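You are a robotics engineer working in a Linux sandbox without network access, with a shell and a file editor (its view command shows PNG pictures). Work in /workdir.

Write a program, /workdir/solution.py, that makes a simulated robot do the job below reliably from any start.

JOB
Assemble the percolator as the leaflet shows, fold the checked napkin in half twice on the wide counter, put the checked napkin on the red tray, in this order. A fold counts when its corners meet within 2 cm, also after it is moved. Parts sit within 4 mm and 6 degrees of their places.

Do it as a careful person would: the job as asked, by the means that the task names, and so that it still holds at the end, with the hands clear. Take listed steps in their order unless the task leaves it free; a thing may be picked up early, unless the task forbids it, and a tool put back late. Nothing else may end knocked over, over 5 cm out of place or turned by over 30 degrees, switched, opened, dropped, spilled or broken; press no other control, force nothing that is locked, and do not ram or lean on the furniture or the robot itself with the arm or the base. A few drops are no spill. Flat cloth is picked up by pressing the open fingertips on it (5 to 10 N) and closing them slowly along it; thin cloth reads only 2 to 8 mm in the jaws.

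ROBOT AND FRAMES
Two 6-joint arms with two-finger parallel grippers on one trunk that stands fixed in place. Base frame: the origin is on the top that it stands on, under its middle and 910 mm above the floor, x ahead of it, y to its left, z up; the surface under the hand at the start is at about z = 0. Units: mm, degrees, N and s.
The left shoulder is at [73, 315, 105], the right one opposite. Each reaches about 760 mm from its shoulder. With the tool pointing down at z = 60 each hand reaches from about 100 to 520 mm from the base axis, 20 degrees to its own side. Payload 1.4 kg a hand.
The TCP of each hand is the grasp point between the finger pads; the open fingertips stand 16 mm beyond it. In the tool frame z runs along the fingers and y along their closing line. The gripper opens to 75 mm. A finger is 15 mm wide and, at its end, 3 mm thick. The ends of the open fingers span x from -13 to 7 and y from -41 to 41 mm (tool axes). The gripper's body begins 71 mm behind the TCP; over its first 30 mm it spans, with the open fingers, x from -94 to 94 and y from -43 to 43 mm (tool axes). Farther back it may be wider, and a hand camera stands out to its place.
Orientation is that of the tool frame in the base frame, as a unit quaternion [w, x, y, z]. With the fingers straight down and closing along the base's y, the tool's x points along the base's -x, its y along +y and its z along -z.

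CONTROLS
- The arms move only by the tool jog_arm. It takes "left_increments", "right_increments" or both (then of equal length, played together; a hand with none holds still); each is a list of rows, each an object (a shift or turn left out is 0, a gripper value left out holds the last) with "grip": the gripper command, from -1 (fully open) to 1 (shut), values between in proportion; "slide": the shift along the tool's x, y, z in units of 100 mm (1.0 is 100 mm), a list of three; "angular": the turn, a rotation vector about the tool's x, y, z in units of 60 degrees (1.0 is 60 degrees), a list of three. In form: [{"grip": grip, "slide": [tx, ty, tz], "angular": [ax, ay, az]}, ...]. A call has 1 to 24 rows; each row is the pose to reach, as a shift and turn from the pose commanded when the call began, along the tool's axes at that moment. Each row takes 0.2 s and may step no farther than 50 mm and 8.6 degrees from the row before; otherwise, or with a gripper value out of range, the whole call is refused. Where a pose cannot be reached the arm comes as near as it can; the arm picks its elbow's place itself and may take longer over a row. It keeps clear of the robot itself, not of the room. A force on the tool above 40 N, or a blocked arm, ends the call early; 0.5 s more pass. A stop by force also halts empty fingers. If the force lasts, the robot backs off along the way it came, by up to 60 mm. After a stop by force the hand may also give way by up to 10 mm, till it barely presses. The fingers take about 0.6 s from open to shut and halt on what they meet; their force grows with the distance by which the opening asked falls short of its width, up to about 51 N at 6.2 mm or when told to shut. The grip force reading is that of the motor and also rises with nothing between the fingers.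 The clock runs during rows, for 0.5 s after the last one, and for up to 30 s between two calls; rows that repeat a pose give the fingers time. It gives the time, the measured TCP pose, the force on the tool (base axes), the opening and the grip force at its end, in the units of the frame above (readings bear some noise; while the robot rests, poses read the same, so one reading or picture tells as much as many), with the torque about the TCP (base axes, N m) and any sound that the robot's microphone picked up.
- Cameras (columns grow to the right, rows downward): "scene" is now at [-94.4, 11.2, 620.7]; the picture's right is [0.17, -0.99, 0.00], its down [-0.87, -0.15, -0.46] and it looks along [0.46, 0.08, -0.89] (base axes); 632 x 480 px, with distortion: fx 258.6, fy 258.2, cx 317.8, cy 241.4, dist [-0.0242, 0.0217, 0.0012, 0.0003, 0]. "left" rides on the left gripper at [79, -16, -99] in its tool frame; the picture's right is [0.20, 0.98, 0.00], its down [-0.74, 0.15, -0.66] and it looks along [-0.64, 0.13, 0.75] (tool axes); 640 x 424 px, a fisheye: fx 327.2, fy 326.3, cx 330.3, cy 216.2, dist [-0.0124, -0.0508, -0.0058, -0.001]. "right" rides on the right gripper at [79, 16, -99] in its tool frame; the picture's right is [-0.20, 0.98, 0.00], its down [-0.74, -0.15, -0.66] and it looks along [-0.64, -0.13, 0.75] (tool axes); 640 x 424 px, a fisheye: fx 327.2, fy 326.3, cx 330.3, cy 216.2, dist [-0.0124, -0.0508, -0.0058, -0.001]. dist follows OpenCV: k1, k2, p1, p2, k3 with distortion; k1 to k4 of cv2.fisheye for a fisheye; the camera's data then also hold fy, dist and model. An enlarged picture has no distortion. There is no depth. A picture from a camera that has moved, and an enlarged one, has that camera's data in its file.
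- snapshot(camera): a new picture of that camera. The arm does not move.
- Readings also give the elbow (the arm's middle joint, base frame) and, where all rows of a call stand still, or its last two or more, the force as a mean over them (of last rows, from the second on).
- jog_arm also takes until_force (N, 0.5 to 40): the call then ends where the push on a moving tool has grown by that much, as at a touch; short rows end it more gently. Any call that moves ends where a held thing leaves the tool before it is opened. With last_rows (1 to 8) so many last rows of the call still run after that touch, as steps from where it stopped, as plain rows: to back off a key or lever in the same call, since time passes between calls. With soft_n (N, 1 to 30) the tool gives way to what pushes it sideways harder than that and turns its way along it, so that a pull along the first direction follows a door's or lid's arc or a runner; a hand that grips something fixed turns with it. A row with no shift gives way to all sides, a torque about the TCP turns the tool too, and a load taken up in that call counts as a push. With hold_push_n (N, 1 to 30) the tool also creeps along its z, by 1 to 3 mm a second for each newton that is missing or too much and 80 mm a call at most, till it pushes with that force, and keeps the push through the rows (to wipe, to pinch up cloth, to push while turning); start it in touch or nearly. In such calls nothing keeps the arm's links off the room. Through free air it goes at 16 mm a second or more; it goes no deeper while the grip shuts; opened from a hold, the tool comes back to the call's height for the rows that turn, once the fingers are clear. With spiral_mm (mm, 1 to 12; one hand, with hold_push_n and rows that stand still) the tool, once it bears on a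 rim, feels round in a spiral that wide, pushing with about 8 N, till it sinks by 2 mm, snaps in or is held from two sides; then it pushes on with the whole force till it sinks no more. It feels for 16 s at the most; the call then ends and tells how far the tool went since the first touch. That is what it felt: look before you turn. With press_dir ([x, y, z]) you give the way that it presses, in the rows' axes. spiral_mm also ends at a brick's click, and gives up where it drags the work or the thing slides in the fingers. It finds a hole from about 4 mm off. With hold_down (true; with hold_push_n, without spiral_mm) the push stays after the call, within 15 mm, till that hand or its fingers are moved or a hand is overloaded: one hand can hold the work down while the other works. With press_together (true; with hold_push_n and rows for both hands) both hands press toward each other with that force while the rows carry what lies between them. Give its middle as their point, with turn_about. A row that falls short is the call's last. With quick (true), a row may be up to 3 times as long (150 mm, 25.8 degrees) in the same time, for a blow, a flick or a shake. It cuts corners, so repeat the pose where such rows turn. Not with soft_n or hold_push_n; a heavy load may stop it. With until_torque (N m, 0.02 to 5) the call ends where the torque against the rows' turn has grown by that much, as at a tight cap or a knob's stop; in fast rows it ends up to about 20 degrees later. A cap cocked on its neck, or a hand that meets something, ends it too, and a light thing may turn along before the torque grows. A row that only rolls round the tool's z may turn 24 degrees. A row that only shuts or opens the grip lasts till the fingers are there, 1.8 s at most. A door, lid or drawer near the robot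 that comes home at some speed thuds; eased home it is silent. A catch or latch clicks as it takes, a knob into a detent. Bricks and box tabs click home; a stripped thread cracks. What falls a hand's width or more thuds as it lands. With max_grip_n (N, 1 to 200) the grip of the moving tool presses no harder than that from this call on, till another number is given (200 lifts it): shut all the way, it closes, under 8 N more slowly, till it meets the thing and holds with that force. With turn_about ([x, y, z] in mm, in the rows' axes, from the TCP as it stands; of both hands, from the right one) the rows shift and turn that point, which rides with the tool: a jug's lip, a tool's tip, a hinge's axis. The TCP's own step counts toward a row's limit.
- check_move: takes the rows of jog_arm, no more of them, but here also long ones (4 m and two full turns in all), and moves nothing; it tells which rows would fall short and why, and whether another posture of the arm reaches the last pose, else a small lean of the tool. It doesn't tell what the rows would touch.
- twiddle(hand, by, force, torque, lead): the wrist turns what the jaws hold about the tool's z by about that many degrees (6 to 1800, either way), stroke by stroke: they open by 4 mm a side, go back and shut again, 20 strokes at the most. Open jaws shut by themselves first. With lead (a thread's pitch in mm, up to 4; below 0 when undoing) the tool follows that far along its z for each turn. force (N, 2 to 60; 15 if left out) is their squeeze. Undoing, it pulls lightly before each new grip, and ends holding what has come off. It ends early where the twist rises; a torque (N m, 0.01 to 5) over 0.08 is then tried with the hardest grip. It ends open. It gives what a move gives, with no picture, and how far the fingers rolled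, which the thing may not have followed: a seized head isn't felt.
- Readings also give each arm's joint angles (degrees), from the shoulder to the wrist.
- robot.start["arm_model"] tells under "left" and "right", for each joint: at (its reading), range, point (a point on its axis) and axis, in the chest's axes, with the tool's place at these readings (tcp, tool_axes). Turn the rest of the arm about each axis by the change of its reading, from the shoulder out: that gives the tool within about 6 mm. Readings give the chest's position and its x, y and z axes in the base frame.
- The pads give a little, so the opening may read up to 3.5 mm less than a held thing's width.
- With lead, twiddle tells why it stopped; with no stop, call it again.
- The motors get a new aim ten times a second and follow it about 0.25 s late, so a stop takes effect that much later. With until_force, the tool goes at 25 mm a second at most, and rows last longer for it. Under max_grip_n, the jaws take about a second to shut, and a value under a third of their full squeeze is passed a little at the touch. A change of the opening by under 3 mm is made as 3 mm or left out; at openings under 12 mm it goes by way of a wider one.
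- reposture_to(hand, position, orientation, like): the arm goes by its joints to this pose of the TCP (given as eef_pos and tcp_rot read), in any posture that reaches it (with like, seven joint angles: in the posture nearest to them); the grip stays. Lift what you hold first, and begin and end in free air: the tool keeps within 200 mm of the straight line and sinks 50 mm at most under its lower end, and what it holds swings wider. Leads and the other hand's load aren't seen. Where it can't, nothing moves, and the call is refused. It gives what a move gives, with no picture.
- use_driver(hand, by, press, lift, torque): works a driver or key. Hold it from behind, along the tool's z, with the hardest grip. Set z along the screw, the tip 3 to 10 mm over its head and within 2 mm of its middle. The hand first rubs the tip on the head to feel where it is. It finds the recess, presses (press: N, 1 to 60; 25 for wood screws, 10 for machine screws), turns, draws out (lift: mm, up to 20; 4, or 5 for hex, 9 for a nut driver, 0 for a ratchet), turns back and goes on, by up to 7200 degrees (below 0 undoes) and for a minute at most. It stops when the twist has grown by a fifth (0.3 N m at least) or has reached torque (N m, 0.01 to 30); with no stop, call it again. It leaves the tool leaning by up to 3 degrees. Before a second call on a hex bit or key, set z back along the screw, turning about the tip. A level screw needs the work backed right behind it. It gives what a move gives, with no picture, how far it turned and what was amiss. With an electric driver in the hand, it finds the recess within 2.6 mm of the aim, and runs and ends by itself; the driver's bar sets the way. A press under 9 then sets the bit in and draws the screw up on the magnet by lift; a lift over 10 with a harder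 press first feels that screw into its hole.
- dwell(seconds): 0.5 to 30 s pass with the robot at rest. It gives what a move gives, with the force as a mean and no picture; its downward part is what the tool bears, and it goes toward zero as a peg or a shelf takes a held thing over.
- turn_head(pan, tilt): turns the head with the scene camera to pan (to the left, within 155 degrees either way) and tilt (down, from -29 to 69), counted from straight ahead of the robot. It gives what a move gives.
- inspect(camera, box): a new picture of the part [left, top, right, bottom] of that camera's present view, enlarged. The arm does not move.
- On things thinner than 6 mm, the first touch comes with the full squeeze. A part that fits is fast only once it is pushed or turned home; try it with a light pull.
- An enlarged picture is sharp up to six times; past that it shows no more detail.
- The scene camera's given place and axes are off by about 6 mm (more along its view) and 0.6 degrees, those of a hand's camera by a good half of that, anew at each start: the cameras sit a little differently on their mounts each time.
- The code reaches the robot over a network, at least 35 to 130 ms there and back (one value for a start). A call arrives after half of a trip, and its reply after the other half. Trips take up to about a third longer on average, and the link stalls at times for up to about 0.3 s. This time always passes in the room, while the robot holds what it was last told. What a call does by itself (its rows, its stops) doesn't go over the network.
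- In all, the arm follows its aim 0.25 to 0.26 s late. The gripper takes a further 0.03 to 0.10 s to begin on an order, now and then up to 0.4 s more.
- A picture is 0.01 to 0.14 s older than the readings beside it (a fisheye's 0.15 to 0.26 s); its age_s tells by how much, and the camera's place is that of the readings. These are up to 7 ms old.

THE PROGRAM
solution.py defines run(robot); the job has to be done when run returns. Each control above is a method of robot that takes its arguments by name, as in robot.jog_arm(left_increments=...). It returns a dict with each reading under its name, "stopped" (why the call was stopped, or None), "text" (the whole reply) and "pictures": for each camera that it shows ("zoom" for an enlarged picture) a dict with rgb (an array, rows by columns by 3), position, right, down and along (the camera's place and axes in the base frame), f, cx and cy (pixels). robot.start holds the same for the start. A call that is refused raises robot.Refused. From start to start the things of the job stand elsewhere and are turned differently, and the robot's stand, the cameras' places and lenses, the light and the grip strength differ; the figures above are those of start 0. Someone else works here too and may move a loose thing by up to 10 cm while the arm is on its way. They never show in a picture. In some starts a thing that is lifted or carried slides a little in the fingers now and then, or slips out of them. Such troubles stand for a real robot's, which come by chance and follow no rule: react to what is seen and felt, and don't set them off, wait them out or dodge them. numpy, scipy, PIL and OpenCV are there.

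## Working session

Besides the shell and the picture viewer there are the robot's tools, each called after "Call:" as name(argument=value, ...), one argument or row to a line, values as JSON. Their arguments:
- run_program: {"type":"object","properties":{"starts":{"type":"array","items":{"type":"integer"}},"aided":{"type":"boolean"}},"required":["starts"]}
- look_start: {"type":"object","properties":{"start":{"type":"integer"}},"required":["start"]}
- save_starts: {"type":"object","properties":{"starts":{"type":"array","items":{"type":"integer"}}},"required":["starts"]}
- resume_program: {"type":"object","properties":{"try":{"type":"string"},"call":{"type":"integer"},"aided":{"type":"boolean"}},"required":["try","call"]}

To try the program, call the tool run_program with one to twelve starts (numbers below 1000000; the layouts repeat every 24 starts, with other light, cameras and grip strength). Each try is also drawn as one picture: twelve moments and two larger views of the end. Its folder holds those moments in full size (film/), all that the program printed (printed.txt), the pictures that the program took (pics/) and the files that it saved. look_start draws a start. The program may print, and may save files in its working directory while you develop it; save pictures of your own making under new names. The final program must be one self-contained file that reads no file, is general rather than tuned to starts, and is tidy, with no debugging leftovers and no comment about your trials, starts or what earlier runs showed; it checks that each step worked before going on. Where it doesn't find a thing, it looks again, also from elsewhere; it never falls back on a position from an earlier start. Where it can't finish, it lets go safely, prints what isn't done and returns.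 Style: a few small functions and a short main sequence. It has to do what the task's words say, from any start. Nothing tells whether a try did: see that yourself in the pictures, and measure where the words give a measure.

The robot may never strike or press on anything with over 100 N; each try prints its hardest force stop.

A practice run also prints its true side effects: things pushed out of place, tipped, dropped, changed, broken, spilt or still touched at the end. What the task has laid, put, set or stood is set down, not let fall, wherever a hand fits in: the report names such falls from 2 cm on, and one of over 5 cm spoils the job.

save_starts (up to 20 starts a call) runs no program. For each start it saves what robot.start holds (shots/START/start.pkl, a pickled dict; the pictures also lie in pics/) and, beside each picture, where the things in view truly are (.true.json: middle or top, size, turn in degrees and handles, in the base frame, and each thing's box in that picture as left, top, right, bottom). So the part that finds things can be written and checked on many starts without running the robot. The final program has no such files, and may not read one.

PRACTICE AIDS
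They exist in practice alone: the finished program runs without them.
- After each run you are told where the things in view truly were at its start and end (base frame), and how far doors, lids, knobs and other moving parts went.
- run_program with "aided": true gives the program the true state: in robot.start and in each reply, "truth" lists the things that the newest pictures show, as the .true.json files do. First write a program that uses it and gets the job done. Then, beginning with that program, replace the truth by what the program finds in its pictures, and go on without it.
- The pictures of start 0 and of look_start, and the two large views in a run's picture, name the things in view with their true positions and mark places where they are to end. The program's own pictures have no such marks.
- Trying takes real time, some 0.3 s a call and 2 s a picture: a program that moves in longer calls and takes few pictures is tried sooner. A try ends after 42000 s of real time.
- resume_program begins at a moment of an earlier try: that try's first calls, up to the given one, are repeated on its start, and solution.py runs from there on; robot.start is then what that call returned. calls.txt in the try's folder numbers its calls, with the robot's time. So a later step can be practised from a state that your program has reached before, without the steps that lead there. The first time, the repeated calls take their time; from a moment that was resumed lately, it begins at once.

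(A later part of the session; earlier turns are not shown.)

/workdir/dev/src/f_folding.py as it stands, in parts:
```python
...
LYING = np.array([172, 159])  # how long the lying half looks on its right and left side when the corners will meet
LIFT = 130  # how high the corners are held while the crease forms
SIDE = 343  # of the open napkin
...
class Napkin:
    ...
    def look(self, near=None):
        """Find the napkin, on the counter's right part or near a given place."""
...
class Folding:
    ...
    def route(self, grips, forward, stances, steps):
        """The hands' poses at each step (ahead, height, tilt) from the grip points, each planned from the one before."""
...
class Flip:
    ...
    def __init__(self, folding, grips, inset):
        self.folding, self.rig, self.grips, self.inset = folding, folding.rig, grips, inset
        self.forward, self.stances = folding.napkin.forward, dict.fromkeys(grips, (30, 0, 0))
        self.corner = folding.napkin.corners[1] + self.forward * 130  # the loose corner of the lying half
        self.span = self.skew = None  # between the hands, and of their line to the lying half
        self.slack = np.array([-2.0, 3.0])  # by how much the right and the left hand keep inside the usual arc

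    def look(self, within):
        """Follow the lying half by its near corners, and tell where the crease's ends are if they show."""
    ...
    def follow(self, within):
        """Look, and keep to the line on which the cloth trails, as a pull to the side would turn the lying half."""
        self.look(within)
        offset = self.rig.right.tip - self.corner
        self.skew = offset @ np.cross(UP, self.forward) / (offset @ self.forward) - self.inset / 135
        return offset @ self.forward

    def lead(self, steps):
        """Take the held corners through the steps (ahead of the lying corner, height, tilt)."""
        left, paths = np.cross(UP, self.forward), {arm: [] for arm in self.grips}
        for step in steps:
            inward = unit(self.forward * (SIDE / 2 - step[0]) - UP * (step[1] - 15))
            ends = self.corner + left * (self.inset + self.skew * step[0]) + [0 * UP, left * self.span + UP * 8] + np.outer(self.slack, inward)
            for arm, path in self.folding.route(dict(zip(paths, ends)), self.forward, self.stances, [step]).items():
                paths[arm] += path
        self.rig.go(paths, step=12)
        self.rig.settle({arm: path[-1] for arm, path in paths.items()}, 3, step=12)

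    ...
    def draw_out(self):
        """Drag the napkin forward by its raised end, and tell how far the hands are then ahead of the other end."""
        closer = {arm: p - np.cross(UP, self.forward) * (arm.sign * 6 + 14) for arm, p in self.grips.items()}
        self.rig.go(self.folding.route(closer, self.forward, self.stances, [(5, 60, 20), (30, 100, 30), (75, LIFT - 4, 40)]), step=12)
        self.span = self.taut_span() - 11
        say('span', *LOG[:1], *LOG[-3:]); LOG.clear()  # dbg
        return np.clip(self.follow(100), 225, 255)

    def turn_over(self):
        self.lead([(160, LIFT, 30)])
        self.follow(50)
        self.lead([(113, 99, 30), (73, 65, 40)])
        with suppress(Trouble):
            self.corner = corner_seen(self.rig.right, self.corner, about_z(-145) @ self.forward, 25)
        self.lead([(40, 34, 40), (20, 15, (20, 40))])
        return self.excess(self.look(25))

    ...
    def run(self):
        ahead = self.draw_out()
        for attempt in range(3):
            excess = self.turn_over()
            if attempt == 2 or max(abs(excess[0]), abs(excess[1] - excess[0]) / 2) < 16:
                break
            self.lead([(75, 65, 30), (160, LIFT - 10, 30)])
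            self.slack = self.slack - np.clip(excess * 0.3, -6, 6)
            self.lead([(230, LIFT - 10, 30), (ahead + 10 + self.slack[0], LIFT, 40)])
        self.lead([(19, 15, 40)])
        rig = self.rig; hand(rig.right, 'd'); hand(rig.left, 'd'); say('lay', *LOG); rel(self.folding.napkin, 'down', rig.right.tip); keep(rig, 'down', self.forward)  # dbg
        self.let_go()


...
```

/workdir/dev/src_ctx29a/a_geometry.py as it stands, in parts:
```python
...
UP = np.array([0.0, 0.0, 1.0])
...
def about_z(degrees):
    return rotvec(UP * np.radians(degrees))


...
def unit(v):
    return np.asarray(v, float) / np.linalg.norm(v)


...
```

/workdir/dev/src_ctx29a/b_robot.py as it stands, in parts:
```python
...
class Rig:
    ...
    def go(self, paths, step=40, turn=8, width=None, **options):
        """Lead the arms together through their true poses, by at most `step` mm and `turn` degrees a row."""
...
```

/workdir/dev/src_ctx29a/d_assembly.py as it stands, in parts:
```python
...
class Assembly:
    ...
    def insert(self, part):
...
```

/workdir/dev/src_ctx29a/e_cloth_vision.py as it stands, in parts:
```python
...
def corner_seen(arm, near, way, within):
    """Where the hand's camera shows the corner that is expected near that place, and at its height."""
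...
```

```bash
cd /workdir && grep -h 'scrape l' runs/176_start*/out.txt | cut -c10- | tr '\n' ';'; python3 - <<'E'
import sys; sys.path.insert(0,'dev'); from ed import sub
sub('f_folding.py',
"""        self.span = self.skew = None  # between the hands, and of their line to the lying half
""", """        self.span = self.trail = None  # between the hands; how far the right one is ahead of that corner and left of it
""",
"""        self.look(within)
        offset = self.rig.right.tip - self.corner
        self.skew = offset @ np.cross(UP, self.forward) / (offset @ self.forward) - self.inset / 135
        return offset @ self.forward
""", """        self.look(within)
        self.trail = (self.rig.right.tip - self.corner) @ np.c_[self.forward, np.cross(UP, self.forward)]
""",
"""        for step in steps:
            inward = unit(self.forward * (SIDE / 2 - step[0]) - UP * (step[1] - 15))
            ends = self.corner + left * (self.inset + self.skew * step[0]) +""", """        skew = self.trail[1] / self.trail[0] - self.inset / 135
        for step in steps:
            inward = unit(self.forward * (SIDE / 2 - step[0]) - UP * (step[1] - 15))
            ends = self.corner + left * (self.inset + skew * step[0]) +""",
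'''"""Drag the napkin forward by its raised end, and tell how far the hands are then ahead of the other end."""''',
'''"""Drag the napkin forward by its raised end. How it trails tells more of how far in from its side it is held."""''',
"""        return np.clip(self.follow(100), 225, 255)
""", """        self.follow(100)
        self.inset += np.clip((self.trail[1] - self.span) / 6 + 18.5, -3, 11)
""",
"""        self.lead([(113, 99, 30), (73, 65, 40)])
        with suppress(Trouble):
            self.corner = corner_seen(self.rig.right, self.corner, about_z(-145) @ self.forward, 25)
        self.lead([(40, 34, 40), (20, 15, (20, 40))])
""", """        self.lead([(113, 99, 30), (74, 65, 40)])
        self.lead([(43, 34, 40), (UNROLL + (self.span - 115) / 8, 15, (20, 40))])
""",
"""        ahead = self.draw_out()
        for attempt""", """        self.draw_out()
        ahead = np.clip(self.trail[0], 225, 255)
        for attempt""",
"""        self.lead([(19, 15, 40)])
""", """        self.rig.go(self.folding.route({arm: arm.tip for arm in self.grips}, self.forward, self.stances, [(0, 0, 40)]))
""",
"""LIFT = 130  #""", """UNROLL = 23  # how far a corner unrolls from the jaws when they open
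LIFT = 130  #""")
E
python3 dev/build.py dev/m_k40.py; cat dev/m_k40.py
```

```text
[5,8,(-34,4,6),(-58,32,-9)] 2.30 41;[6,6,(-34,11,2),(-58,38,-10)] 2.20 45;[2,7,(-29,5,5),(-58,34,-8)] 1.10 44;[4,8,(-25,6,7),(-53,32,-14)] 2.00 44;[6,7,(-31,4,6),(-56,26,-4)] 0.00 21;[5,6,(-18,3,5),(-45,29,-9)] 1.60 43;[6,3,(-29,7,1),(-54,31,-8)] 1.80 39;[6,5,(-35,8,2),(-59,34,-7)] 2.10 46;[5,4,(-28,5,2),(-57,36,-10)] 0.00 22;[4,6,(-24,9,2),(-46,31,-12)] 1.90 32;[4,6,(-33,3,5),(-49,25,-5)] 0.00 25;[5,5,(-19,6,2),(-39,25,-10)] 1.40 35;[3,6,(-61,16,-2),(-72,35,-11)] 2.20 23;[6,7,(-29,3,6),(-53,33,-10)] 0.00 25;[5,9,(-28,11,3),(-38,14,-3)] 1.90 17;[4,6,(-27,12,-1),(-44,22,-9)] 1.90 44;[5,6,(-30,4,3),(-52,33,-15)] 2.10 44;[6,3,(-25,5,2),(-54,35,-8)] 2.20 44;1847 lines


def run(robot):
    global LID
    if robot.start['t'] > 1: rig = resume(robot); napkin = Napkin(rig)
    else: rig, napkin = setup(robot)
    LID = POT
    rig.on_cloth = True; F = Folding(napkin)
    try:
        attempt(F.fold, 1, tries=3); attempt(F.fold, 2, tries=1); pic(napkin, 'z')
        keep(rig)
    except Trouble as t: say('FAILED', t)
```

Call:
run_program(
  starts=[180,181,182,183,184,185,186,187,188,189,190,191],
  aided=true,
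)

```text
start 180: the program ran to its end; ended at 332 s after 257 calls; force stops 0; side effects: none; picture: runs/177_start180/film.png
truly, at the start (base frame, mm): percolator middle [433.0, 56.0, 58.0], turned -111.0 degrees; pump stem middle [369.0, 349.0, 56.0], turned -7.0 degrees; coil spring middle [298.0, 301.0, 12.0], turned -7.0 degrees; coffee strainer middle [244.0, 371.0, 22.0], turned -7.0 degrees; spreader disc middle [228.0, 240.0, 10.0], turned -7.0 degrees; percolator lid middle [352.0, 232.0, 24.0], turned -7.0 degrees; checked napkin middle [359.0, -247.0, 0.0], its own corners [[177.0, -76.0, 1.0], [191.0, -419.0, 1.0], [532.0, -411.0, 1.0], [518.0, -68.0, 1.0]], 100% lying open; wide counter top [400.0, -30.0, 0.0], turned -90.0 degrees; red tray top [302.0, 297.0, 4.0], turned -7.0 degrees; red tray middle [302.0, 297.0, 6.0], turned -7.0 degrees; microwave door middle [481.0, -593.0, 144.0], turned to 0.0 degrees (shut 0.0, open 100.0); microwave time dial middle [236.0, -568.0, 149.0], turned to 0.0 degrees (shut 0.0, open 330.0); microwave stop button middle [258.0, -577.0, 47.0], slid to -0.0 (shut 0.0, open 2.0); microwave start button middle [214.0, -577.0, 47.0], slid to -0.0 (shut 0.0, open 2.0); splint basket middle [630.0, 580.0, 43.0], turned -180.0 degrees; percolator leaflet middle [723.0, 89.0, 133.0], turned -81.0 degrees
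truly, at the end (base frame, mm): percolator middle [433.0, 56.0, 58.0], turned -111.0 degrees; pump stem middle [369.0, 349.0, 56.0], turned -7.0 degrees; coil spring middle [298.0, 301.0, 12.0], turned -7.0 degrees; coffee strainer middle [244.0, 371.0, 22.0], turned -7.0 degrees; spreader disc middle [228.0, 240.0, 10.0], turned -7.0 degrees; percolator lid middle [352.0, 232.0, 24.0], turned -7.0 degrees; checked napkin middle [350.0, -257.0, 4.0], its own corners [[279.0, -335.0, 4.0], [272.0, -339.0, 1.0], [267.0, -335.0, 1.0], [268.0, -339.0, 1.0]], 27% lying open; wide counter top [400.0, -30.0, 0.0], turned -90.0 degrees; red tray top [302.0, 297.0, 4.0], turned -7.0 degrees; microwave time dial middle [236.0, -568.0, 149.0], turned to 0.0 degrees (shut 0.0, open 330.0); red tray middle [302.0, 297.0, 6.0], turned -7.0 degrees; microwave door middle [481.0, -593.0, 144.0], turned to 0.0 degrees (shut 0.0, open 100.0); microwave stop button middle [258.0, -577.0, 47.0], slid to -0.0 (shut 0.0, open 2.0); microwave start button middle [214.0, -577.0, 47.0], slid to -0.0 (shut 0.0, open 2.0)
truly, parts that move: microwave door turns from 0 (shut) to 100 (open) degrees: 0 at the start, 0 to 0 on the way, 0 at the end; microwave time dial turns from 0 (shut) to 330 (open) degrees: 0 at the start, 0 to 0 on the way, 0 at the end; microwave stop button slides from 0 (shut) to 2 (open) mm: -0 at the start, -0 to -0 on the way, -0 at the end; microwave start button slides from 0 (shut) to 2 (open) mm: -0 at the start, -0 to -0 on the way, -0 at the end; microwave turntable turns from 0 (shut) to 90 (open) degrees: 0 at the start, 0 to 0 on the way, 0 at the end; toaster cancel button slides from 0 (shut) to 2 (open) mm: -0 at the start, -0 to -0 on the way, -0 at the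 end; toaster browning dial turns from 0 (shut) to 250 (open) degrees: 100 at the start, 100 to 100 on the way, 100 at the end

start 181: the program ran to its end; ended at 280 s after 208 calls; force stops 0; side effects: none; picture: runs/177_start181/film.png
truly, at the start (base frame, mm): percolator middle [338.0, 90.0, 58.0], turned 171.0 degrees; pump stem middle [395.0, 305.0, 56.0], turned -78.0 degrees; coil spring middle [327.0, 356.0, 12.0], turned -78.0 degrees; coffee strainer middle [375.0, 429.0, 22.0], turned -78.0 degrees; spreader disc middle [245.0, 402.0, 10.0], turned -78.0 degrees; percolator lid middle [279.0, 283.0, 24.0], turned -78.0 degrees; checked napkin middle [426.0, -171.0, 0.0], its own corners [[266.0, 22.0, 1.0], [237.0, -320.0, 1.0], [577.0, -355.0, 1.0], [606.0, -14.0, 1.0]], 100% lying open; wide counter top [400.0, 70.0, 0.0], turned -90.0 degrees; red tray top [324.0, 351.0, 4.0], turned -78.0 degrees; microwave door middle [481.0, -493.0, 144.0], turned to 0.0 degrees (shut 0.0, open 100.0); red tray middle [324.0, 351.0, 6.0], turned -78.0 degrees; microwave time dial middle [236.0, -468.0, 149.0], turned to 0.0 degrees (shut 0.0, open 330.0); microwave stop button middle [258.0, -477.0, 47.0], slid to -0.0 (shut 0.0, open 2.0); microwave start button middle [214.0, -477.0, 47.0], slid to -0.0 (shut 0.0, open 2.0); orange t-shirt middle [195.0, 794.0, 2.0], its own corners (two of the hem, then the upper outer ends) [[362.0, 1025.0, 2.0], [29.0, 1025.0, 2.0], [-57.0, 679.0, 3.0], [447.0, 679.0, 3.0]], the middle of its top edge [195.0, 591.0, 2.0], 100% lying open; microwave turntable middle [472.0, -663.0, 49.0], turned to 0.0 degrees (shut 0.0, open 90.0)
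truly, at the end (base frame, mm): percolator middle [338.0, 90.0, 58.0], turned 171.0 degrees; pump stem middle [395.0, 305.0, 56.0], turned -78.0 degrees; coil spring middle [327.0, 356.0, 12.0], turned -78.0 degrees; coffee strainer middle [375.0, 429.0, 22.0], turned -78.0 degrees; spreader disc middle [245.0, 402.0, 10.0], turned -78.0 degrees; percolator lid middle [279.0, 283.0, 24.0], turned -78.0 degrees; checked napkin middle [368.0, -171.0, 4.0], its own corners [[294.0, -250.0, 3.0], [296.0, -257.0, 1.0], [283.0, -250.0, 2.0], [289.0, -253.0, 2.0]], 27% lying open; red tray top [324.0, 351.0, 4.0], turned -78.0 degrees; microwave time dial middle [236.0, -468.0, 149.0], turned to 0.0 degrees (shut 0.0, open 330.0); microwave door middle [481.0, -493.0, 144.0], turned to 0.0 degrees (shut 0.0, open 100.0); microwave stop button middle [258.0, -477.0, 47.0], slid to -0.0 (shut 0.0, open 2.0); red tray middle [324.0, 351.0, 6.0], turned -78.0 degrees; microwave start button middle [214.0, -477.0, 47.0], slid to -0.0 (shut 0.0, open 2.0); glass dish middle [425.0, -678.0, 296.0], turned 180.0 degrees; percolator leaflet middle [655.0, 279.0, 133.0], turned -92.0 degrees
truly, parts that move: microwave door turns from 0 (shut) to 100 (open) degrees: 0 at the start, 0 to 0 on the way, 0 at the end; microwave time dial turns from 0 (shut) to 330 (open) degrees: 0 at the start, 0 to 0 on the way, 0 at the end; microwave stop button slides from 0 (shut) to 2 (open) mm: -0 at the start, -0 to -0 on the way, -0 at the end; microwave start button slides from 0 (shut) to 2 (open) mm: -0 at the start, -0 to -0 on the way, -0 at the end; microwave turntable turns from 0 (shut) to 90 (open) degrees: 0 at the start, 0 to 0 on the way, 0 at the end; toaster cancel button slides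 from 0 (shut) to 2 (open) mm: -0 at the start, -0 to -0 on the way, -0 at the end; toaster browning dial turns from 0 (shut) to 250 (open) degrees: 100 at the start, 100 to 100 on the way, 100 at the end

start 182: the program ran to its end; ended at 343 s after 247 calls; force stops 0; side effects: none; picture: runs/177_start182/film.png
truly, at the start (base frame, mm): percolator middle [438.0, 12.0, 58.0], turned 94.0 degrees; pump stem middle [498.0, 330.0, 56.0], turned 14.0 degrees; coil spring middle [449.0, 260.0, 12.0], turned 14.0 degrees; coffee strainer middle [374.0, 305.0, 22.0], turned 14.0 degrees; spreader disc middle [406.0, 177.0, 10.0], turned 14.0 degrees; percolator lid middle [524.0, 215.0, 24.0], turned 14.0 degrees; checked napkin middle [421.0, -301.0, 0.0], its own corners [[258.0, -111.0, 1.0], [235.0, -453.0, 1.0], [575.0, -483.0, 1.0], [599.0, -141.0, 1.0]], 100% lying open; wide counter top [400.0, -30.0, 0.0], turned -90.0 degrees; red tray top [454.0, 257.0, 4.0], turned 14.0 degrees; red tray middle [454.0, 257.0, 6.0], turned 14.0 degrees; microwave door middle [481.0, -593.0, 144.0], turned to 0.0 degrees (shut 0.0, open 100.0); microwave time dial middle [236.0, -568.0, 149.0], turned to 0.0 degrees (shut 0.0, open 330.0); microwave stop button middle [258.0, -577.0, 47.0], slid to -0.0 (shut 0.0, open 2.0); microwave start button middle [214.0, -577.0, 47.0], slid to -0.0 (shut 0.0, open 2.0); splint basket middle [630.0, 580.0, 43.0], turned -180.0 degrees; percolator leaflet middle [737.0, -13.0, 133.0], turned -90.0 degrees
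truly, at the end (base frame, mm): percolator middle [438.0, 12.0, 58.0], turned 94.0 degrees; pump stem middle [498.0, 330.0, 56.0], turned 14.0 degrees; coil spring middle [449.0, 260.0, 12.0], turned 14.0 degrees; coffee strainer middle [374.0, 305.0, 22.0], turned 14.0 degrees; spreader disc middle [406.0, 177.0, 10.0], turned 14.0 degrees; percolator lid middle [524.0, 215.0, 24.0], turned 14.0 degrees; checked napkin middle [358.0, -277.0, 5.0], its own corners [[283.0, -342.0, 4.0], [267.0, -350.0, 1.0], [261.0, -343.0, 1.0], [283.0, -342.0, 11.0]], 28% lying open; wide counter top [400.0, -30.0, 0.0], turned -90.0 degrees; red tray top [454.0, 257.0, 4.0], turned 14.0 degrees; microwave time dial middle [236.0, -568.0, 149.0], turned to 0.0 degrees (shut 0.0, open 330.0); microwave door middle [481.0, -593.0, 144.0], turned to 0.0 degrees (shut 0.0, open 100.0); red tray middle [454.0, 257.0, 6.0], turned 14.0 degrees; microwave stop button middle [258.0, -577.0, 47.0], slid to -0.0 (shut 0.0, open 2.0); microwave start button middle [214.0, -577.0, 47.0], slid to -0.0 (shut 0.0, open 2.0)
truly, parts that move: microwave door turns from 0 (shut) to 100 (open) degrees: 0 at the start, 0 to 0 on the way, 0 at the end; microwave time dial turns from 0 (shut) to 330 (open) degrees: 0 at the start, 0 to 0 on the way, 0 at the end; microwave stop button slides from 0 (shut) to 2 (open) mm: -0 at the start, -0 to -0 on the way, -0 at the end; microwave start button slides from 0 (shut) to 2 (open) mm: -0 at the start, -0 to -0 on the way, -0 at the end; toaster cancel button slides from 0 (shut) to 2 (open) mm: -0 at the start, -0 to -0 on the way, -0 at the end; microwave turntable turns from 0 (shut) to 90 (open) degrees: 0 at the start, 0 to 0 on the way, 0 at the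 end; toaster browning dial turns from 0 (shut) to 250 (open) degrees: 100 at the start, 100 to 100 on the way, 100 at the end

start 183: the program ran to its end; ended at 316 s after 249 calls; force stops 0; side effects: none; picture: runs/177_start183/film.png
truly, at the start (base frame, mm): percolator middle [431.0, 76.0, 58.0], turned 178.0 degrees; pump stem middle [247.0, 307.0, 56.0], turned -166.0 degrees; coil spring middle [296.0, 377.0, 12.0], turned -166.0 degrees; coffee strainer middle [371.0, 331.0, 22.0], turned -166.0 degrees; spreader disc middle [340.0, 459.0, 10.0], turned -166.0 degrees; percolator lid middle [222.0, 422.0, 24.0], turned -166.0 degrees; checked napkin middle [406.0, -187.0, 0.0], its own corners [[267.0, 22.0, 1.0], [203.0, -315.0, 1.0], [537.0, -386.0, 1.0], [602.0, -49.0, 1.0]], 100% lying open; wide counter top [400.0, 70.0, 0.0], turned -90.0 degrees; red tray top [292.0, 380.0, 4.0], turned -166.0 degrees; red tray middle [292.0, 380.0, 6.0], turned -166.0 degrees; microwave door middle [481.0, -493.0, 144.0], turned to 0.0 degrees (shut 0.0, open 100.0); microwave time dial middle [236.0, -468.0, 149.0], turned to 0.0 degrees (shut 0.0, open 330.0); microwave stop button middle [258.0, -477.0, 47.0], slid to -0.0 (shut 0.0, open 2.0); microwave start button middle [214.0, -477.0, 47.0], slid to -0.0 (shut 0.0, open 2.0); orange t-shirt middle [195.0, 794.0, 2.0], its own corners (two of the hem, then the upper outer ends) [[362.0, 1025.0, 2.0], [29.0, 1025.0, 2.0], [-57.0, 679.0, 3.0], [447.0, 679.0, 3.0]], the middle of its top edge [195.0, 591.0, 2.0], 100% lying open; microwave turntable middle [472.0, -663.0, 49.0], turned to 0.0 degrees (shut 0.0, open 90.0)
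truly, at the end (base frame, mm): percolator middle [431.0, 76.0, 58.0], turned 178.0 degrees; pump stem middle [247.0, 307.0, 56.0], turned -166.0 degrees; coil spring middle [296.0, 377.0, 12.0], turned -166.0 degrees; coffee strainer middle [371.0, 331.0, 22.0], turned -166.0 degrees; spreader disc middle [340.0, 459.0, 10.0], turned -166.0 degrees; percolator lid middle [222.0, 422.0, 24.0], turned -166.0 degrees; checked napkin middle [360.0, -164.0, 4.0], its own corners [[298.0, -253.0, 17.0], [296.0, -248.0, 1.0], [288.0, -248.0, 2.0], [302.0, -247.0, 11.0]], 27% lying open; wide counter top [400.0, 70.0, 0.0], turned -90.0 degrees; red tray top [292.0, 380.0, 4.0], turned -166.0 degrees; microwave time dial middle [236.0, -468.0, 149.0], turned to 0.0 degrees (shut 0.0, open 330.0); microwave door middle [481.0, -493.0, 144.0], turned to 0.0 degrees (shut 0.0, open 100.0); microwave stop button middle [258.0, -477.0, 47.0], slid to -0.0 (shut 0.0, open 2.0); red tray middle [292.0, 380.0, 6.0], turned -166.0 degrees; microwave start button middle [214.0, -477.0, 47.0], slid to -0.0 (shut 0.0, open 2.0); glass dish middle [425.0, -678.0, 296.0], turned 180.0 degrees
truly, parts that move: microwave door turns from 0 (shut) to 100 (open) degrees: 0 at the start, 0 to 0 on the way, 0 at the end; microwave time dial turns from 0 (shut) to 330 (open) degrees: 0 at the start, 0 to 0 on the way, 0 at the end; microwave stop button slides from 0 (shut) to 2 (open) mm: -0 at the start, -0 to -0 on the way, -0 at the end; microwave start button slides from 0 (shut) to 2 (open) mm: -0 at the start, -0 to -0 on the way, -0 at the end; microwave turntable turns from 0 (shut) to 90 (open) degrees: 0 at the start, 0 to 0 on the way, 0 at the end; toaster cancel button slides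 from 0 (shut) to 2 (open) mm: -0 at the start, -0 to -0 on the way, -0 at the end; toaster lever slides from 0 (shut) to 76 (open) mm: -0 at the start, -0 to -0 on the way, -0 at the end; toaster browning dial turns from 0 (shut) to 250 (open) degrees: 100 at the start, 100 to 100 on the way, 100 at the end

start 184: the program ran to its end; ended at 297 s after 221 calls; force stops 0; side effects: none; picture: runs/177_start184/film.png
truly, at the start (base frame, mm): percolator middle [419.0, 35.0, 58.0], turned -173.0 degrees; pump stem middle [414.0, 209.0, 56.0], turned -82.0 degrees; coil spring middle [350.0, 265.0, 12.0], turned -82.0 degrees; coffee strainer middle [403.0, 335.0, 22.0], turned -82.0 degrees; spreader disc middle [272.0, 317.0, 10.0], turned -82.0 degrees; percolator lid middle [296.0, 195.0, 24.0], turned -82.0 degrees; checked napkin middle [323.0, -234.0, 0.0], its own corners [[143.0, -59.0, 1.0], [152.0, -402.0, 1.0], [494.0, -401.0, 1.0], [485.0, -58.0, 1.0]], 100% lying open; wide counter top [350.0, -30.0, 0.0], turned -90.0 degrees; red tray top [346.0, 261.0, 4.0], turned -82.0 degrees; red tray middle [346.0, 261.0, 6.0], turned -82.0 degrees; microwave door middle [431.0, -593.0, 144.0], turned to 0.0 degrees (shut 0.0, open 100.0); percolator leaflet middle [646.0, 113.0, 133.0], turned -83.0 degrees; microwave time dial middle [186.0, -568.0, 149.0], turned to 0.0 degrees (shut 0.0, open 330.0); microwave stop button middle [208.0, -577.0, 47.0], slid to -0.0 (shut 0.0, open 2.0); splint basket middle [580.0, 580.0, 43.0], turned -180.0 degrees; microwave start button middle [164.0, -577.0, 47.0], slid to -0.0 (shut 0.0, open 2.0)
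truly, at the end (base frame, mm): percolator middle [419.0, 35.0, 58.0], turned -173.0 degrees; pump stem middle [414.0, 209.0, 56.0], turned -82.0 degrees; coil spring middle [350.0, 265.0, 12.0], turned -82.0 degrees; coffee strainer middle [403.0, 335.0, 22.0], turned -82.0 degrees; spreader disc middle [272.0, 317.0, 10.0], turned -82.0 degrees; percolator lid middle [296.0, 195.0, 24.0], turned -82.0 degrees; checked napkin middle [349.0, -273.0, 4.0], its own corners [[280.0, -344.0, 4.0], [260.0, -350.0, 1.0], [257.0, -347.0, 1.0], [268.0, -347.0, 3.0]], 28% lying open; wide counter top [350.0, -30.0, 0.0], turned -90.0 degrees; red tray top [346.0, 261.0, 4.0], turned -82.0 degrees; microwave time dial middle [186.0, -568.0, 149.0], turned to 0.0 degrees (shut 0.0, open 330.0); microwave door middle [431.0, -593.0, 144.0], turned to 0.0 degrees (shut 0.0, open 100.0); red tray middle [346.0, 261.0, 6.0], turned -82.0 degrees; microwave stop button middle [208.0, -577.0, 47.0], slid to -0.0 (shut 0.0, open 2.0)
truly, parts that move: microwave door turns from 0 (shut) to 100 (open) degrees: 0 at the start, 0 to 0 on the way, 0 at the end; microwave time dial turns from 0 (shut) to 330 (open) degrees: 0 at the start, 0 to 0 on the way, 0 at the end; microwave stop button slides from 0 (shut) to 2 (open) mm: -0 at the start, -0 to -0 on the way, -0 at the end; microwave start button slides from 0 (shut) to 2 (open) mm: -0 at the start, -0 to -0 on the way, -0 at the end; microwave turntable turns from 0 (shut) to 90 (open) degrees: 0 at the start, 0 to 0 on the way, 0 at the end; toaster cancel button slides from 0 (shut) to 2 (open) mm: -0 at the start, -0 to -0 on the way, -0 at the end; back bar stool seat turns from -90 (shut) to 90 (open) degrees: 0 at the start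, 0 to 0 on the way, 0 at the end; toaster browning dial turns from 0 (shut) to 250 (open) degrees: 100 at the start, 100 to 100 on the way, 100 at the end

start 185: the program ran to its end; ended at 343 s after 255 calls; force stops 0; side effects: none; picture: runs/177_start185/film.png
truly, at the start (base frame, mm): percolator middle [354.0, 130.0, 58.0], turned -171.0 degrees; pump stem middle [406.0, 272.0, 56.0], turned -91.0 degrees; coil spring middle [351.0, 337.0, 12.0], turned -91.0 degrees; coffee strainer middle [414.0, 398.0, 22.0], turned -91.0 degrees; spreader disc middle [282.0, 400.0, 10.0], turned -91.0 degrees; percolator lid middle [288.0, 276.0, 24.0], turned -91.0 degrees; checked napkin middle [415.0, -180.0, 0.0], its own corners [[209.0, -39.0, 1.0], [275.0, -375.0, 1.0], [612.0, -316.0, 1.0], [545.0, 21.0, 1.0]], 100% lying open; wide counter top [400.0, 70.0, 0.0], turned -90.0 degrees; red tray top [347.0, 333.0, 4.0], turned -91.0 degrees; red tray middle [347.0, 333.0, 6.0], turned -91.0 degrees; microwave door middle [481.0, -493.0, 144.0], turned to 0.0 degrees (shut 0.0, open 100.0); microwave time dial middle [236.0, -468.0, 149.0], turned to 0.0 degrees (shut 0.0, open 330.0); microwave stop button middle [258.0, -477.0, 47.0], slid to -0.0 (shut 0.0, open 2.0); microwave start button middle [214.0, -477.0, 47.0], slid to -0.0 (shut 0.0, open 2.0); percolator leaflet middle [708.0, 161.0, 133.0], turned -84.0 degrees; microwave turntable middle [472.0, -663.0, 49.0], turned to 0.0 degrees (shut 0.0, open 90.0)
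truly, at the end (base frame, mm): percolator middle [354.0, 130.0, 58.0], turned -171.0 degrees; pump stem middle [406.0, 272.0, 56.0], turned -91.0 degrees; coil spring middle [351.0, 337.0, 12.0], turned -91.0 degrees; coffee strainer middle [414.0, 398.0, 22.0], turned -91.0 degrees; spreader disc middle [282.0, 400.0, 10.0], turned -91.0 degrees; percolator lid middle [288.0, 276.0, 24.0], turned -91.0 degrees; checked napkin middle [360.0, -133.0, 5.0], its own corners [[301.0, -223.0, 5.0], [306.0, -225.0, 1.0], [296.0, -221.0, 1.0], [294.0, -232.0, 1.0]], 27% lying open; wide counter top [400.0, 70.0, 0.0], turned -90.0 degrees; red tray top [347.0, 333.0, 4.0], turned -91.0 degrees; microwave time dial middle [236.0, -468.0, 149.0], turned to 0.0 degrees (shut 0.0, open 330.0); microwave door middle [481.0, -493.0, 144.0], turned to 0.0 degrees (shut 0.0, open 100.0); microwave stop button middle [258.0, -477.0, 47.0], slid to -0.0 (shut 0.0, open 2.0); red tray middle [347.0, 333.0, 6.0], turned -91.0 degrees; microwave start button middle [214.0, -477.0, 47.0], slid to -0.0 (shut 0.0, open 2.0); glass dish middle [425.0, -678.0, 296.0], turned 180.0 degrees
truly, parts that move: microwave door turns from 0 (shut) to 100 (open) degrees: 0 at the start, 0 to 0 on the way, 0 at the end; microwave time dial turns from 0 (shut) to 330 (open) degrees: 0 at the start, 0 to 0 on the way, 0 at the end; microwave stop button slides from 0 (shut) to 2 (open) mm: -0 at the start, -0 to -0 on the way, -0 at the end; microwave start button slides from 0 (shut) to 2 (open) mm: -0 at the start, -0 to -0 on the way, -0 at the end; microwave turntable turns from 0 (shut) to 90 (open) degrees: 0 at the start, 0 to 0 on the way, 0 at the end; toaster cancel button slides from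 0 (shut) to 2 (open) mm: -0 at the start, -0 to -0 on the way, -0 at the end; toaster browning dial turns from 0 (shut) to 250 (open) degrees: 100 at the start, 100 to 100 on the way, 100 at the end; toaster lever slides from 0 (shut) to 76 (open) mm: -0 at the start, -0 to -0 on the way, -0 at the end

start 186: the program ran to its end; ended at 348 s after 274 calls; force stops 0; side effects: none; picture: runs/177_start186/film.png
truly, at the start (base frame, mm): percolator middle [439.0, 66.0, 58.0], turned 9.0 degrees; pump stem middle [260.0, 223.0, 56.0], turned -161.0 degrees; coil spring middle [303.0, 296.0, 12.0], turned -161.0 degrees; coffee strainer middle [381.0, 257.0, 22.0], turned -161.0 degrees; spreader disc middle [339.0, 382.0, 10.0], turned -161.0 degrees; percolator lid middle [224.0, 335.0, 24.0], turned -161.0 degrees; checked napkin middle [376.0, -256.0, 0.0], its own corners [[175.0, -107.0, 1.0], [229.0, -446.0, 1.0], [568.0, -398.0, 1.0], [513.0, -60.0, 1.0]], 100% lying open; wide counter top [400.0, 20.0, 0.0], turned -90.0 degrees; red tray top [297.0, 299.0, 4.0], turned -161.0 degrees; red tray middle [297.0, 299.0, 6.0], turned -161.0 degrees; microwave door middle [481.0, -543.0, 144.0], turned to 0.0 degrees (shut 0.0, open 100.0); microwave time dial middle [236.0, -518.0, 149.0], turned to 0.0 degrees (shut 0.0, open 330.0); microwave stop button middle [258.0, -527.0, 47.0], slid to -0.0 (shut 0.0, open 2.0); percolator leaflet middle [680.0, 210.0, 133.0], turned -99.0 degrees; microwave start button middle [214.0, -527.0, 47.0], slid to -0.0 (shut 0.0, open 2.0); splint basket middle [630.0, 630.0, 43.0], turned -180.0 degrees
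truly, at the end (base frame, mm): percolator middle [439.0, 66.0, 58.0], turned 9.0 degrees; pump stem middle [260.0, 223.0, 56.0], turned -161.0 degrees; coil spring middle [303.0, 296.0, 12.0], turned -161.0 degrees; coffee strainer middle [381.0, 257.0, 22.0], turned -161.0 degrees; spreader disc middle [339.0, 382.0, 10.0], turned -161.0 degrees; percolator lid middle [224.0, 335.0, 24.0], turned -161.0 degrees; checked napkin middle [341.0, -189.0, 3.0], its own corners [[287.0, -286.0, 2.0], [282.0, -280.0, 1.0], [274.0, -277.0, 1.0], [278.0, -291.0, 1.0]], 28% lying open; wide counter top [400.0, 20.0, 0.0], turned -90.0 degrees; red tray top [297.0, 299.0, 4.0], turned -161.0 degrees; microwave time dial middle [236.0, -518.0, 149.0], turned to 0.0 degrees (shut 0.0, open 330.0); microwave door middle [481.0, -543.0, 144.0], turned to 0.0 degrees (shut 0.0, open 100.0); red tray middle [297.0, 299.0, 6.0], turned -161.0 degrees; microwave stop button middle [258.0, -527.0, 47.0], slid to -0.0 (shut 0.0, open 2.0); microwave start button middle [214.0, -527.0, 47.0], slid to -0.0 (shut 0.0, open 2.0)
truly, parts that move: microwave door turns from 0 (shut) to 100 (open) degrees: 0 at the start, 0 to 0 on the way, 0 at the end; microwave time dial turns from 0 (shut) to 330 (open) degrees: 0 at the start, 0 to 0 on the way, 0 at the end; microwave stop button slides from 0 (shut) to 2 (open) mm: -0 at the start, -0 to -0 on the way, -0 at the end; microwave start button slides from 0 (shut) to 2 (open) mm: -0 at the start, -0 to -0 on the way, -0 at the end; microwave turntable turns from 0 (shut) to 90 (open) degrees: 0 at the start, 0 to 0 on the way, 0 at the end; toaster cancel button slides from 0 (shut) to 2 (open) mm: -0 at the start, -0 to -0 on the way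, -0 at the end; toaster browning dial turns from 0 (shut) to 250 (open) degrees: 100 at the start, 100 to 100 on the way, 100 at the end

start 187: the program ran to its end; ended at 299 s after 220 calls; force stops 0; side effects: none; picture: runs/177_start187/film.png
truly, at the start (base frame, mm): percolator middle [388.0, 103.0, 58.0], turned 166.0 degrees; pump stem middle [425.0, 286.0, 56.0], turned -82.0 degrees; coil spring middle [360.0, 342.0, 12.0], turned -82.0 degrees; coffee strainer middle [413.0, 412.0, 22.0], turned -82.0 degrees; spreader disc middle [282.0, 393.0, 10.0], turned -82.0 degrees; percolator lid middle [308.0, 271.0, 24.0], turned -82.0 degrees; checked napkin middle [341.0, -131.0, 0.0], its own corners [[161.0, 43.0, 1.0], [171.0, -301.0, 1.0], [512.0, -297.0, 1.0], [503.0, 46.0, 1.0]], 100% lying open; red tray top [357.0, 337.0, 4.0], turned -82.0 degrees; red tray middle [357.0, 337.0, 6.0], turned -82.0 degrees; microwave door middle [481.0, -493.0, 144.0], turned to 0.0 degrees (shut 0.0, open 100.0); microwave time dial middle [236.0, -468.0, 149.0], turned to 0.0 degrees (shut 0.0, open 330.0); microwave stop button middle [258.0, -477.0, 47.0], slid to -0.0 (shut 0.0, open 2.0); percolator leaflet middle [654.0, 266.0, 133.0], turned -99.0 degrees; microwave start button middle [214.0, -477.0, 47.0], slid to -0.0 (shut 0.0, open 2.0); microwave turntable middle [472.0, -663.0, 49.0], turned to 0.0 degrees (shut 0.0, open 90.0)
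truly, at the end (base frame, mm): percolator middle [388.0, 103.0, 58.0], turned 166.0 degrees; pump stem middle [425.0, 286.0, 56.0], turned -82.0 degrees; coil spring middle [360.0, 342.0, 12.0], turned -82.0 degrees; coffee strainer middle [413.0, 412.0, 22.0], turned -82.0 degrees; spreader disc middle [282.0, 393.0, 10.0], turned -82.0 degrees; percolator lid middle [308.0, 271.0, 24.0], turned -82.0 degrees; checked napkin middle [354.0, -154.0, 5.0], its own corners [[279.0, -230.0, 3.0], [281.0, -235.0, 1.0], [273.0, -227.0, 1.0], [269.0, -236.0, 1.0]], 26% lying open; red tray top [357.0, 337.0, 4.0], turned -82.0 degrees; microwave time dial middle [236.0, -468.0, 149.0], turned to 0.0 degrees (shut 0.0, open 330.0); microwave door middle [481.0, -493.0, 144.0], turned to 0.0 degrees (shut 0.0, open 100.0); microwave stop button middle [258.0, -477.0, 47.0], slid to -0.0 (shut 0.0, open 2.0); red tray middle [357.0, 337.0, 6.0], turned -82.0 degrees; microwave start button middle [214.0, -477.0, 47.0], slid to -0.0 (shut 0.0, open 2.0); glass dish middle [425.0, -678.0, 296.0], turned 180.0 degrees; percolator leaflet middle [654.0, 266.0, 133.0], turned -99.0 degrees
truly, parts that move: microwave door turns from 0 (shut) to 100 (open) degrees: 0 at the start, 0 to 0 on the way, 0 at the end; microwave time dial turns from 0 (shut) to 330 (open) degrees: 0 at the start, 0 to 0 on the way, 0 at the end; microwave stop button slides from 0 (shut) to 2 (open) mm: -0 at the start, -0 to -0 on the way, -0 at the end; microwave start button slides from 0 (shut) to 2 (open) mm: -0 at the start, -0 to -0 on the way, -0 at the end; microwave turntable turns from 0 (shut) to 90 (open) degrees: 0 at the start, 0 to 0 on the way, 0 at the end; toaster cancel button slides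 from 0 (shut) to 2 (open) mm: -0 at the start, -0 to -0 on the way, -0 at the end; toaster lever slides from 0 (shut) to 76 (open) mm: -0 at the start, -0 to -0 on the way, -0 at the end; toaster browning dial turns from 0 (shut) to 250 (open) degrees: 100 at the start, 100 to 100 on the way, 100 at the end

start 188: the program ran to its end; ended at 290 s after 226 calls; force stops 0; side effects: none; picture: runs/177_start188/film.png
truly, at the start (base frame, mm): percolator middle [371.0, 115.0, 58.0], turned -5.0 degrees; pump stem middle [443.0, 285.0, 56.0], turned -95.0 degrees; coil spring middle [392.0, 354.0, 12.0], turned -95.0 degrees; coffee strainer middle [459.0, 410.0, 22.0], turned -95.0 degrees; spreader disc middle [328.0, 421.0, 10.0], turned -95.0 degrees; percolator lid middle [325.0, 297.0, 24.0], turned -95.0 degrees; checked napkin middle [362.0, -205.0, 0.0], its own corners [[216.0, -2.0, 1.0], [164.0, -341.0, 1.0], [500.0, -399.0, 1.0], [553.0, -60.0, 1.0]], 100% lying open; wide counter top [400.0, 70.0, 0.0], turned -90.0 degrees; red tray top [388.0, 350.0, 4.0], turned -95.0 degrees; red tray middle [388.0, 350.0, 6.0], turned -95.0 degrees; microwave door middle [481.0, -493.0, 144.0], turned to 0.0 degrees (shut 0.0, open 100.0); microwave time dial middle [236.0, -468.0, 149.0], turned to 0.0 degrees (shut 0.0, open 330.0); microwave stop button middle [258.0, -477.0, 47.0], slid to -0.0 (shut 0.0, open 2.0); microwave start button middle [214.0, -477.0, 47.0], slid to -0.0 (shut 0.0, open 2.0); percolator leaflet middle [692.0, 249.0, 133.0], turned -83.0 degrees; microwave turntable middle [472.0, -663.0, 49.0], turned to 0.0 degrees (shut 0.0, open 90.0)
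truly, at the end (base frame, mm): percolator middle [371.0, 115.0, 58.0], turned -5.0 degrees; pump stem middle [443.0, 285.0, 56.0], turned -95.0 degrees; coil spring middle [392.0, 354.0, 12.0], turned -95.0 degrees; coffee strainer middle [459.0, 410.0, 22.0], turned -95.0 degrees; spreader disc middle [328.0, 421.0, 10.0], turned -95.0 degrees; percolator lid middle [325.0, 297.0, 24.0], turned -95.0 degrees; checked napkin middle [345.0, -161.0, 4.0], its own corners [[282.0, -252.0, 3.0], [279.0, -248.0, 1.0], [272.0, -245.0, 2.0], [268.0, -247.0, 5.0]], 27% lying open; wide counter top [400.0, 70.0, 0.0], turned -90.0 degrees; red tray top [388.0, 350.0, 4.0], turned -95.0 degrees; microwave time dial middle [236.0, -468.0, 149.0], turned to 0.0 degrees (shut 0.0, open 330.0); microwave door middle [481.0, -493.0, 144.0], turned to 0.0 degrees (shut 0.0, open 100.0); microwave stop button middle [258.0, -477.0, 47.0], slid to -0.0 (shut 0.0, open 2.0); microwave start button middle [214.0, -477.0, 47.0], slid to -0.0 (shut 0.0, open 2.0); red tray middle [388.0, 350.0, 6.0], turned -95.0 degrees; glass dish middle [425.0, -678.0, 296.0], turned 180.0 degrees
truly, parts that move: microwave door turns from 0 (shut) to 100 (open) degrees: 0 at the start, 0 to 0 on the way, 0 at the end; microwave time dial turns from 0 (shut) to 330 (open) degrees: 0 at the start, 0 to 0 on the way, 0 at the end; microwave stop button slides from 0 (shut) to 2 (open) mm: -0 at the start, -0 to -0 on the way, -0 at the end; microwave start button slides from 0 (shut) to 2 (open) mm: -0 at the start, -0 to -0 on the way, -0 at the end; microwave turntable turns from 0 (shut) to 90 (open) degrees: 0 at the start, 0 to 0 on the way, 0 at the end; toaster cancel button slides from 0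 (shut) to 2 (open) mm: -0 at the start, -0 to -0 on the way, -0 at the end; toaster lever slides from 0 (shut) to 76 (open) mm: -0 at the start, -0 to -0 on the way, -0 at the end; toaster browning dial turns from 0 (shut) to 250 (open) degrees: 100 at the start, 100 to 100 on the way, 100 at the end

start 189: the program ran to its end; ended at 322 s after 233 calls; force stops 0; side effects: none; picture: runs/177_start189/film.png
truly, at the start (base frame, mm): percolator middle [325.0, 61.0, 58.0], turned -16.0 degrees; pump stem middle [387.0, 220.0, 56.0], turned -103.0 degrees; coil spring middle [347.0, 295.0, 12.0], turned -103.0 degrees; coffee strainer middle [421.0, 341.0, 22.0], turned -103.0 degrees; spreader disc middle [293.0, 371.0, 10.0], turned -103.0 degrees; percolator lid middle [273.0, 248.0, 24.0], turned -103.0 degrees; checked napkin middle [341.0, -267.0, 0.0], its own corners [[171.0, -83.0, 1.0], [161.0, -426.0, 1.0], [502.0, -443.0, 1.0], [512.0, -100.0, 1.0]], 100% lying open; wide counter top [400.0, -30.0, 0.0], turned -90.0 degrees; red tray top [342.0, 292.0, 4.0], turned -103.0 degrees; red tray middle [342.0, 292.0, 6.0], turned -103.0 degrees; microwave door middle [481.0, -593.0, 144.0], turned to 0.0 degrees (shut 0.0, open 100.0); microwave time dial middle [236.0, -568.0, 149.0], turned to 0.0 degrees (shut 0.0, open 330.0); microwave stop button middle [258.0, -577.0, 47.0], slid to -0.0 (shut 0.0, open 2.0); microwave start button middle [214.0, -577.0, 47.0], slid to -0.0 (shut 0.0, open 2.0); percolator leaflet middle [683.0, 84.0, 133.0], turned -89.0 degrees; splint basket middle [630.0, 580.0, 43.0], turned -180.0 degrees
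truly, at the end (base frame, mm): percolator middle [325.0, 61.0, 58.0], turned -16.0 degrees; pump stem middle [387.0, 220.0, 56.0], turned -103.0 degrees; coil spring middle [347.0, 295.0, 12.0], turned -103.0 degrees; coffee strainer middle [421.0, 341.0, 22.0], turned -103.0 degrees; spreader disc middle [293.0, 371.0, 10.0], turned -103.0 degrees; percolator lid middle [273.0, 248.0, 24.0], turned -103.0 degrees; checked napkin middle [355.0, -237.0, 5.0], its own corners [[293.0, -326.0, 4.0], [298.0, -329.0, 1.0], [289.0, -327.0, 1.0], [287.0, -335.0, 1.0]], 27% lying open; wide counter top [400.0, -30.0, 0.0], turned -90.0 degrees; red tray top [342.0, 292.0, 4.0], turned -103.0 degrees; microwave time dial middle [236.0, -568.0, 149.0], turned to 0.0 degrees (shut 0.0, open 330.0); red tray middle [342.0, 292.0, 6.0], turned -103.0 degrees; microwave door middle [481.0, -593.0, 144.0], turned to 0.0 degrees (shut 0.0, open 100.0); microwave stop button middle [258.0, -577.0, 47.0], slid to -0.0 (shut 0.0, open 2.0); microwave start button middle [214.0, -577.0, 47.0], slid to -0.0 (shut 0.0, open 2.0)
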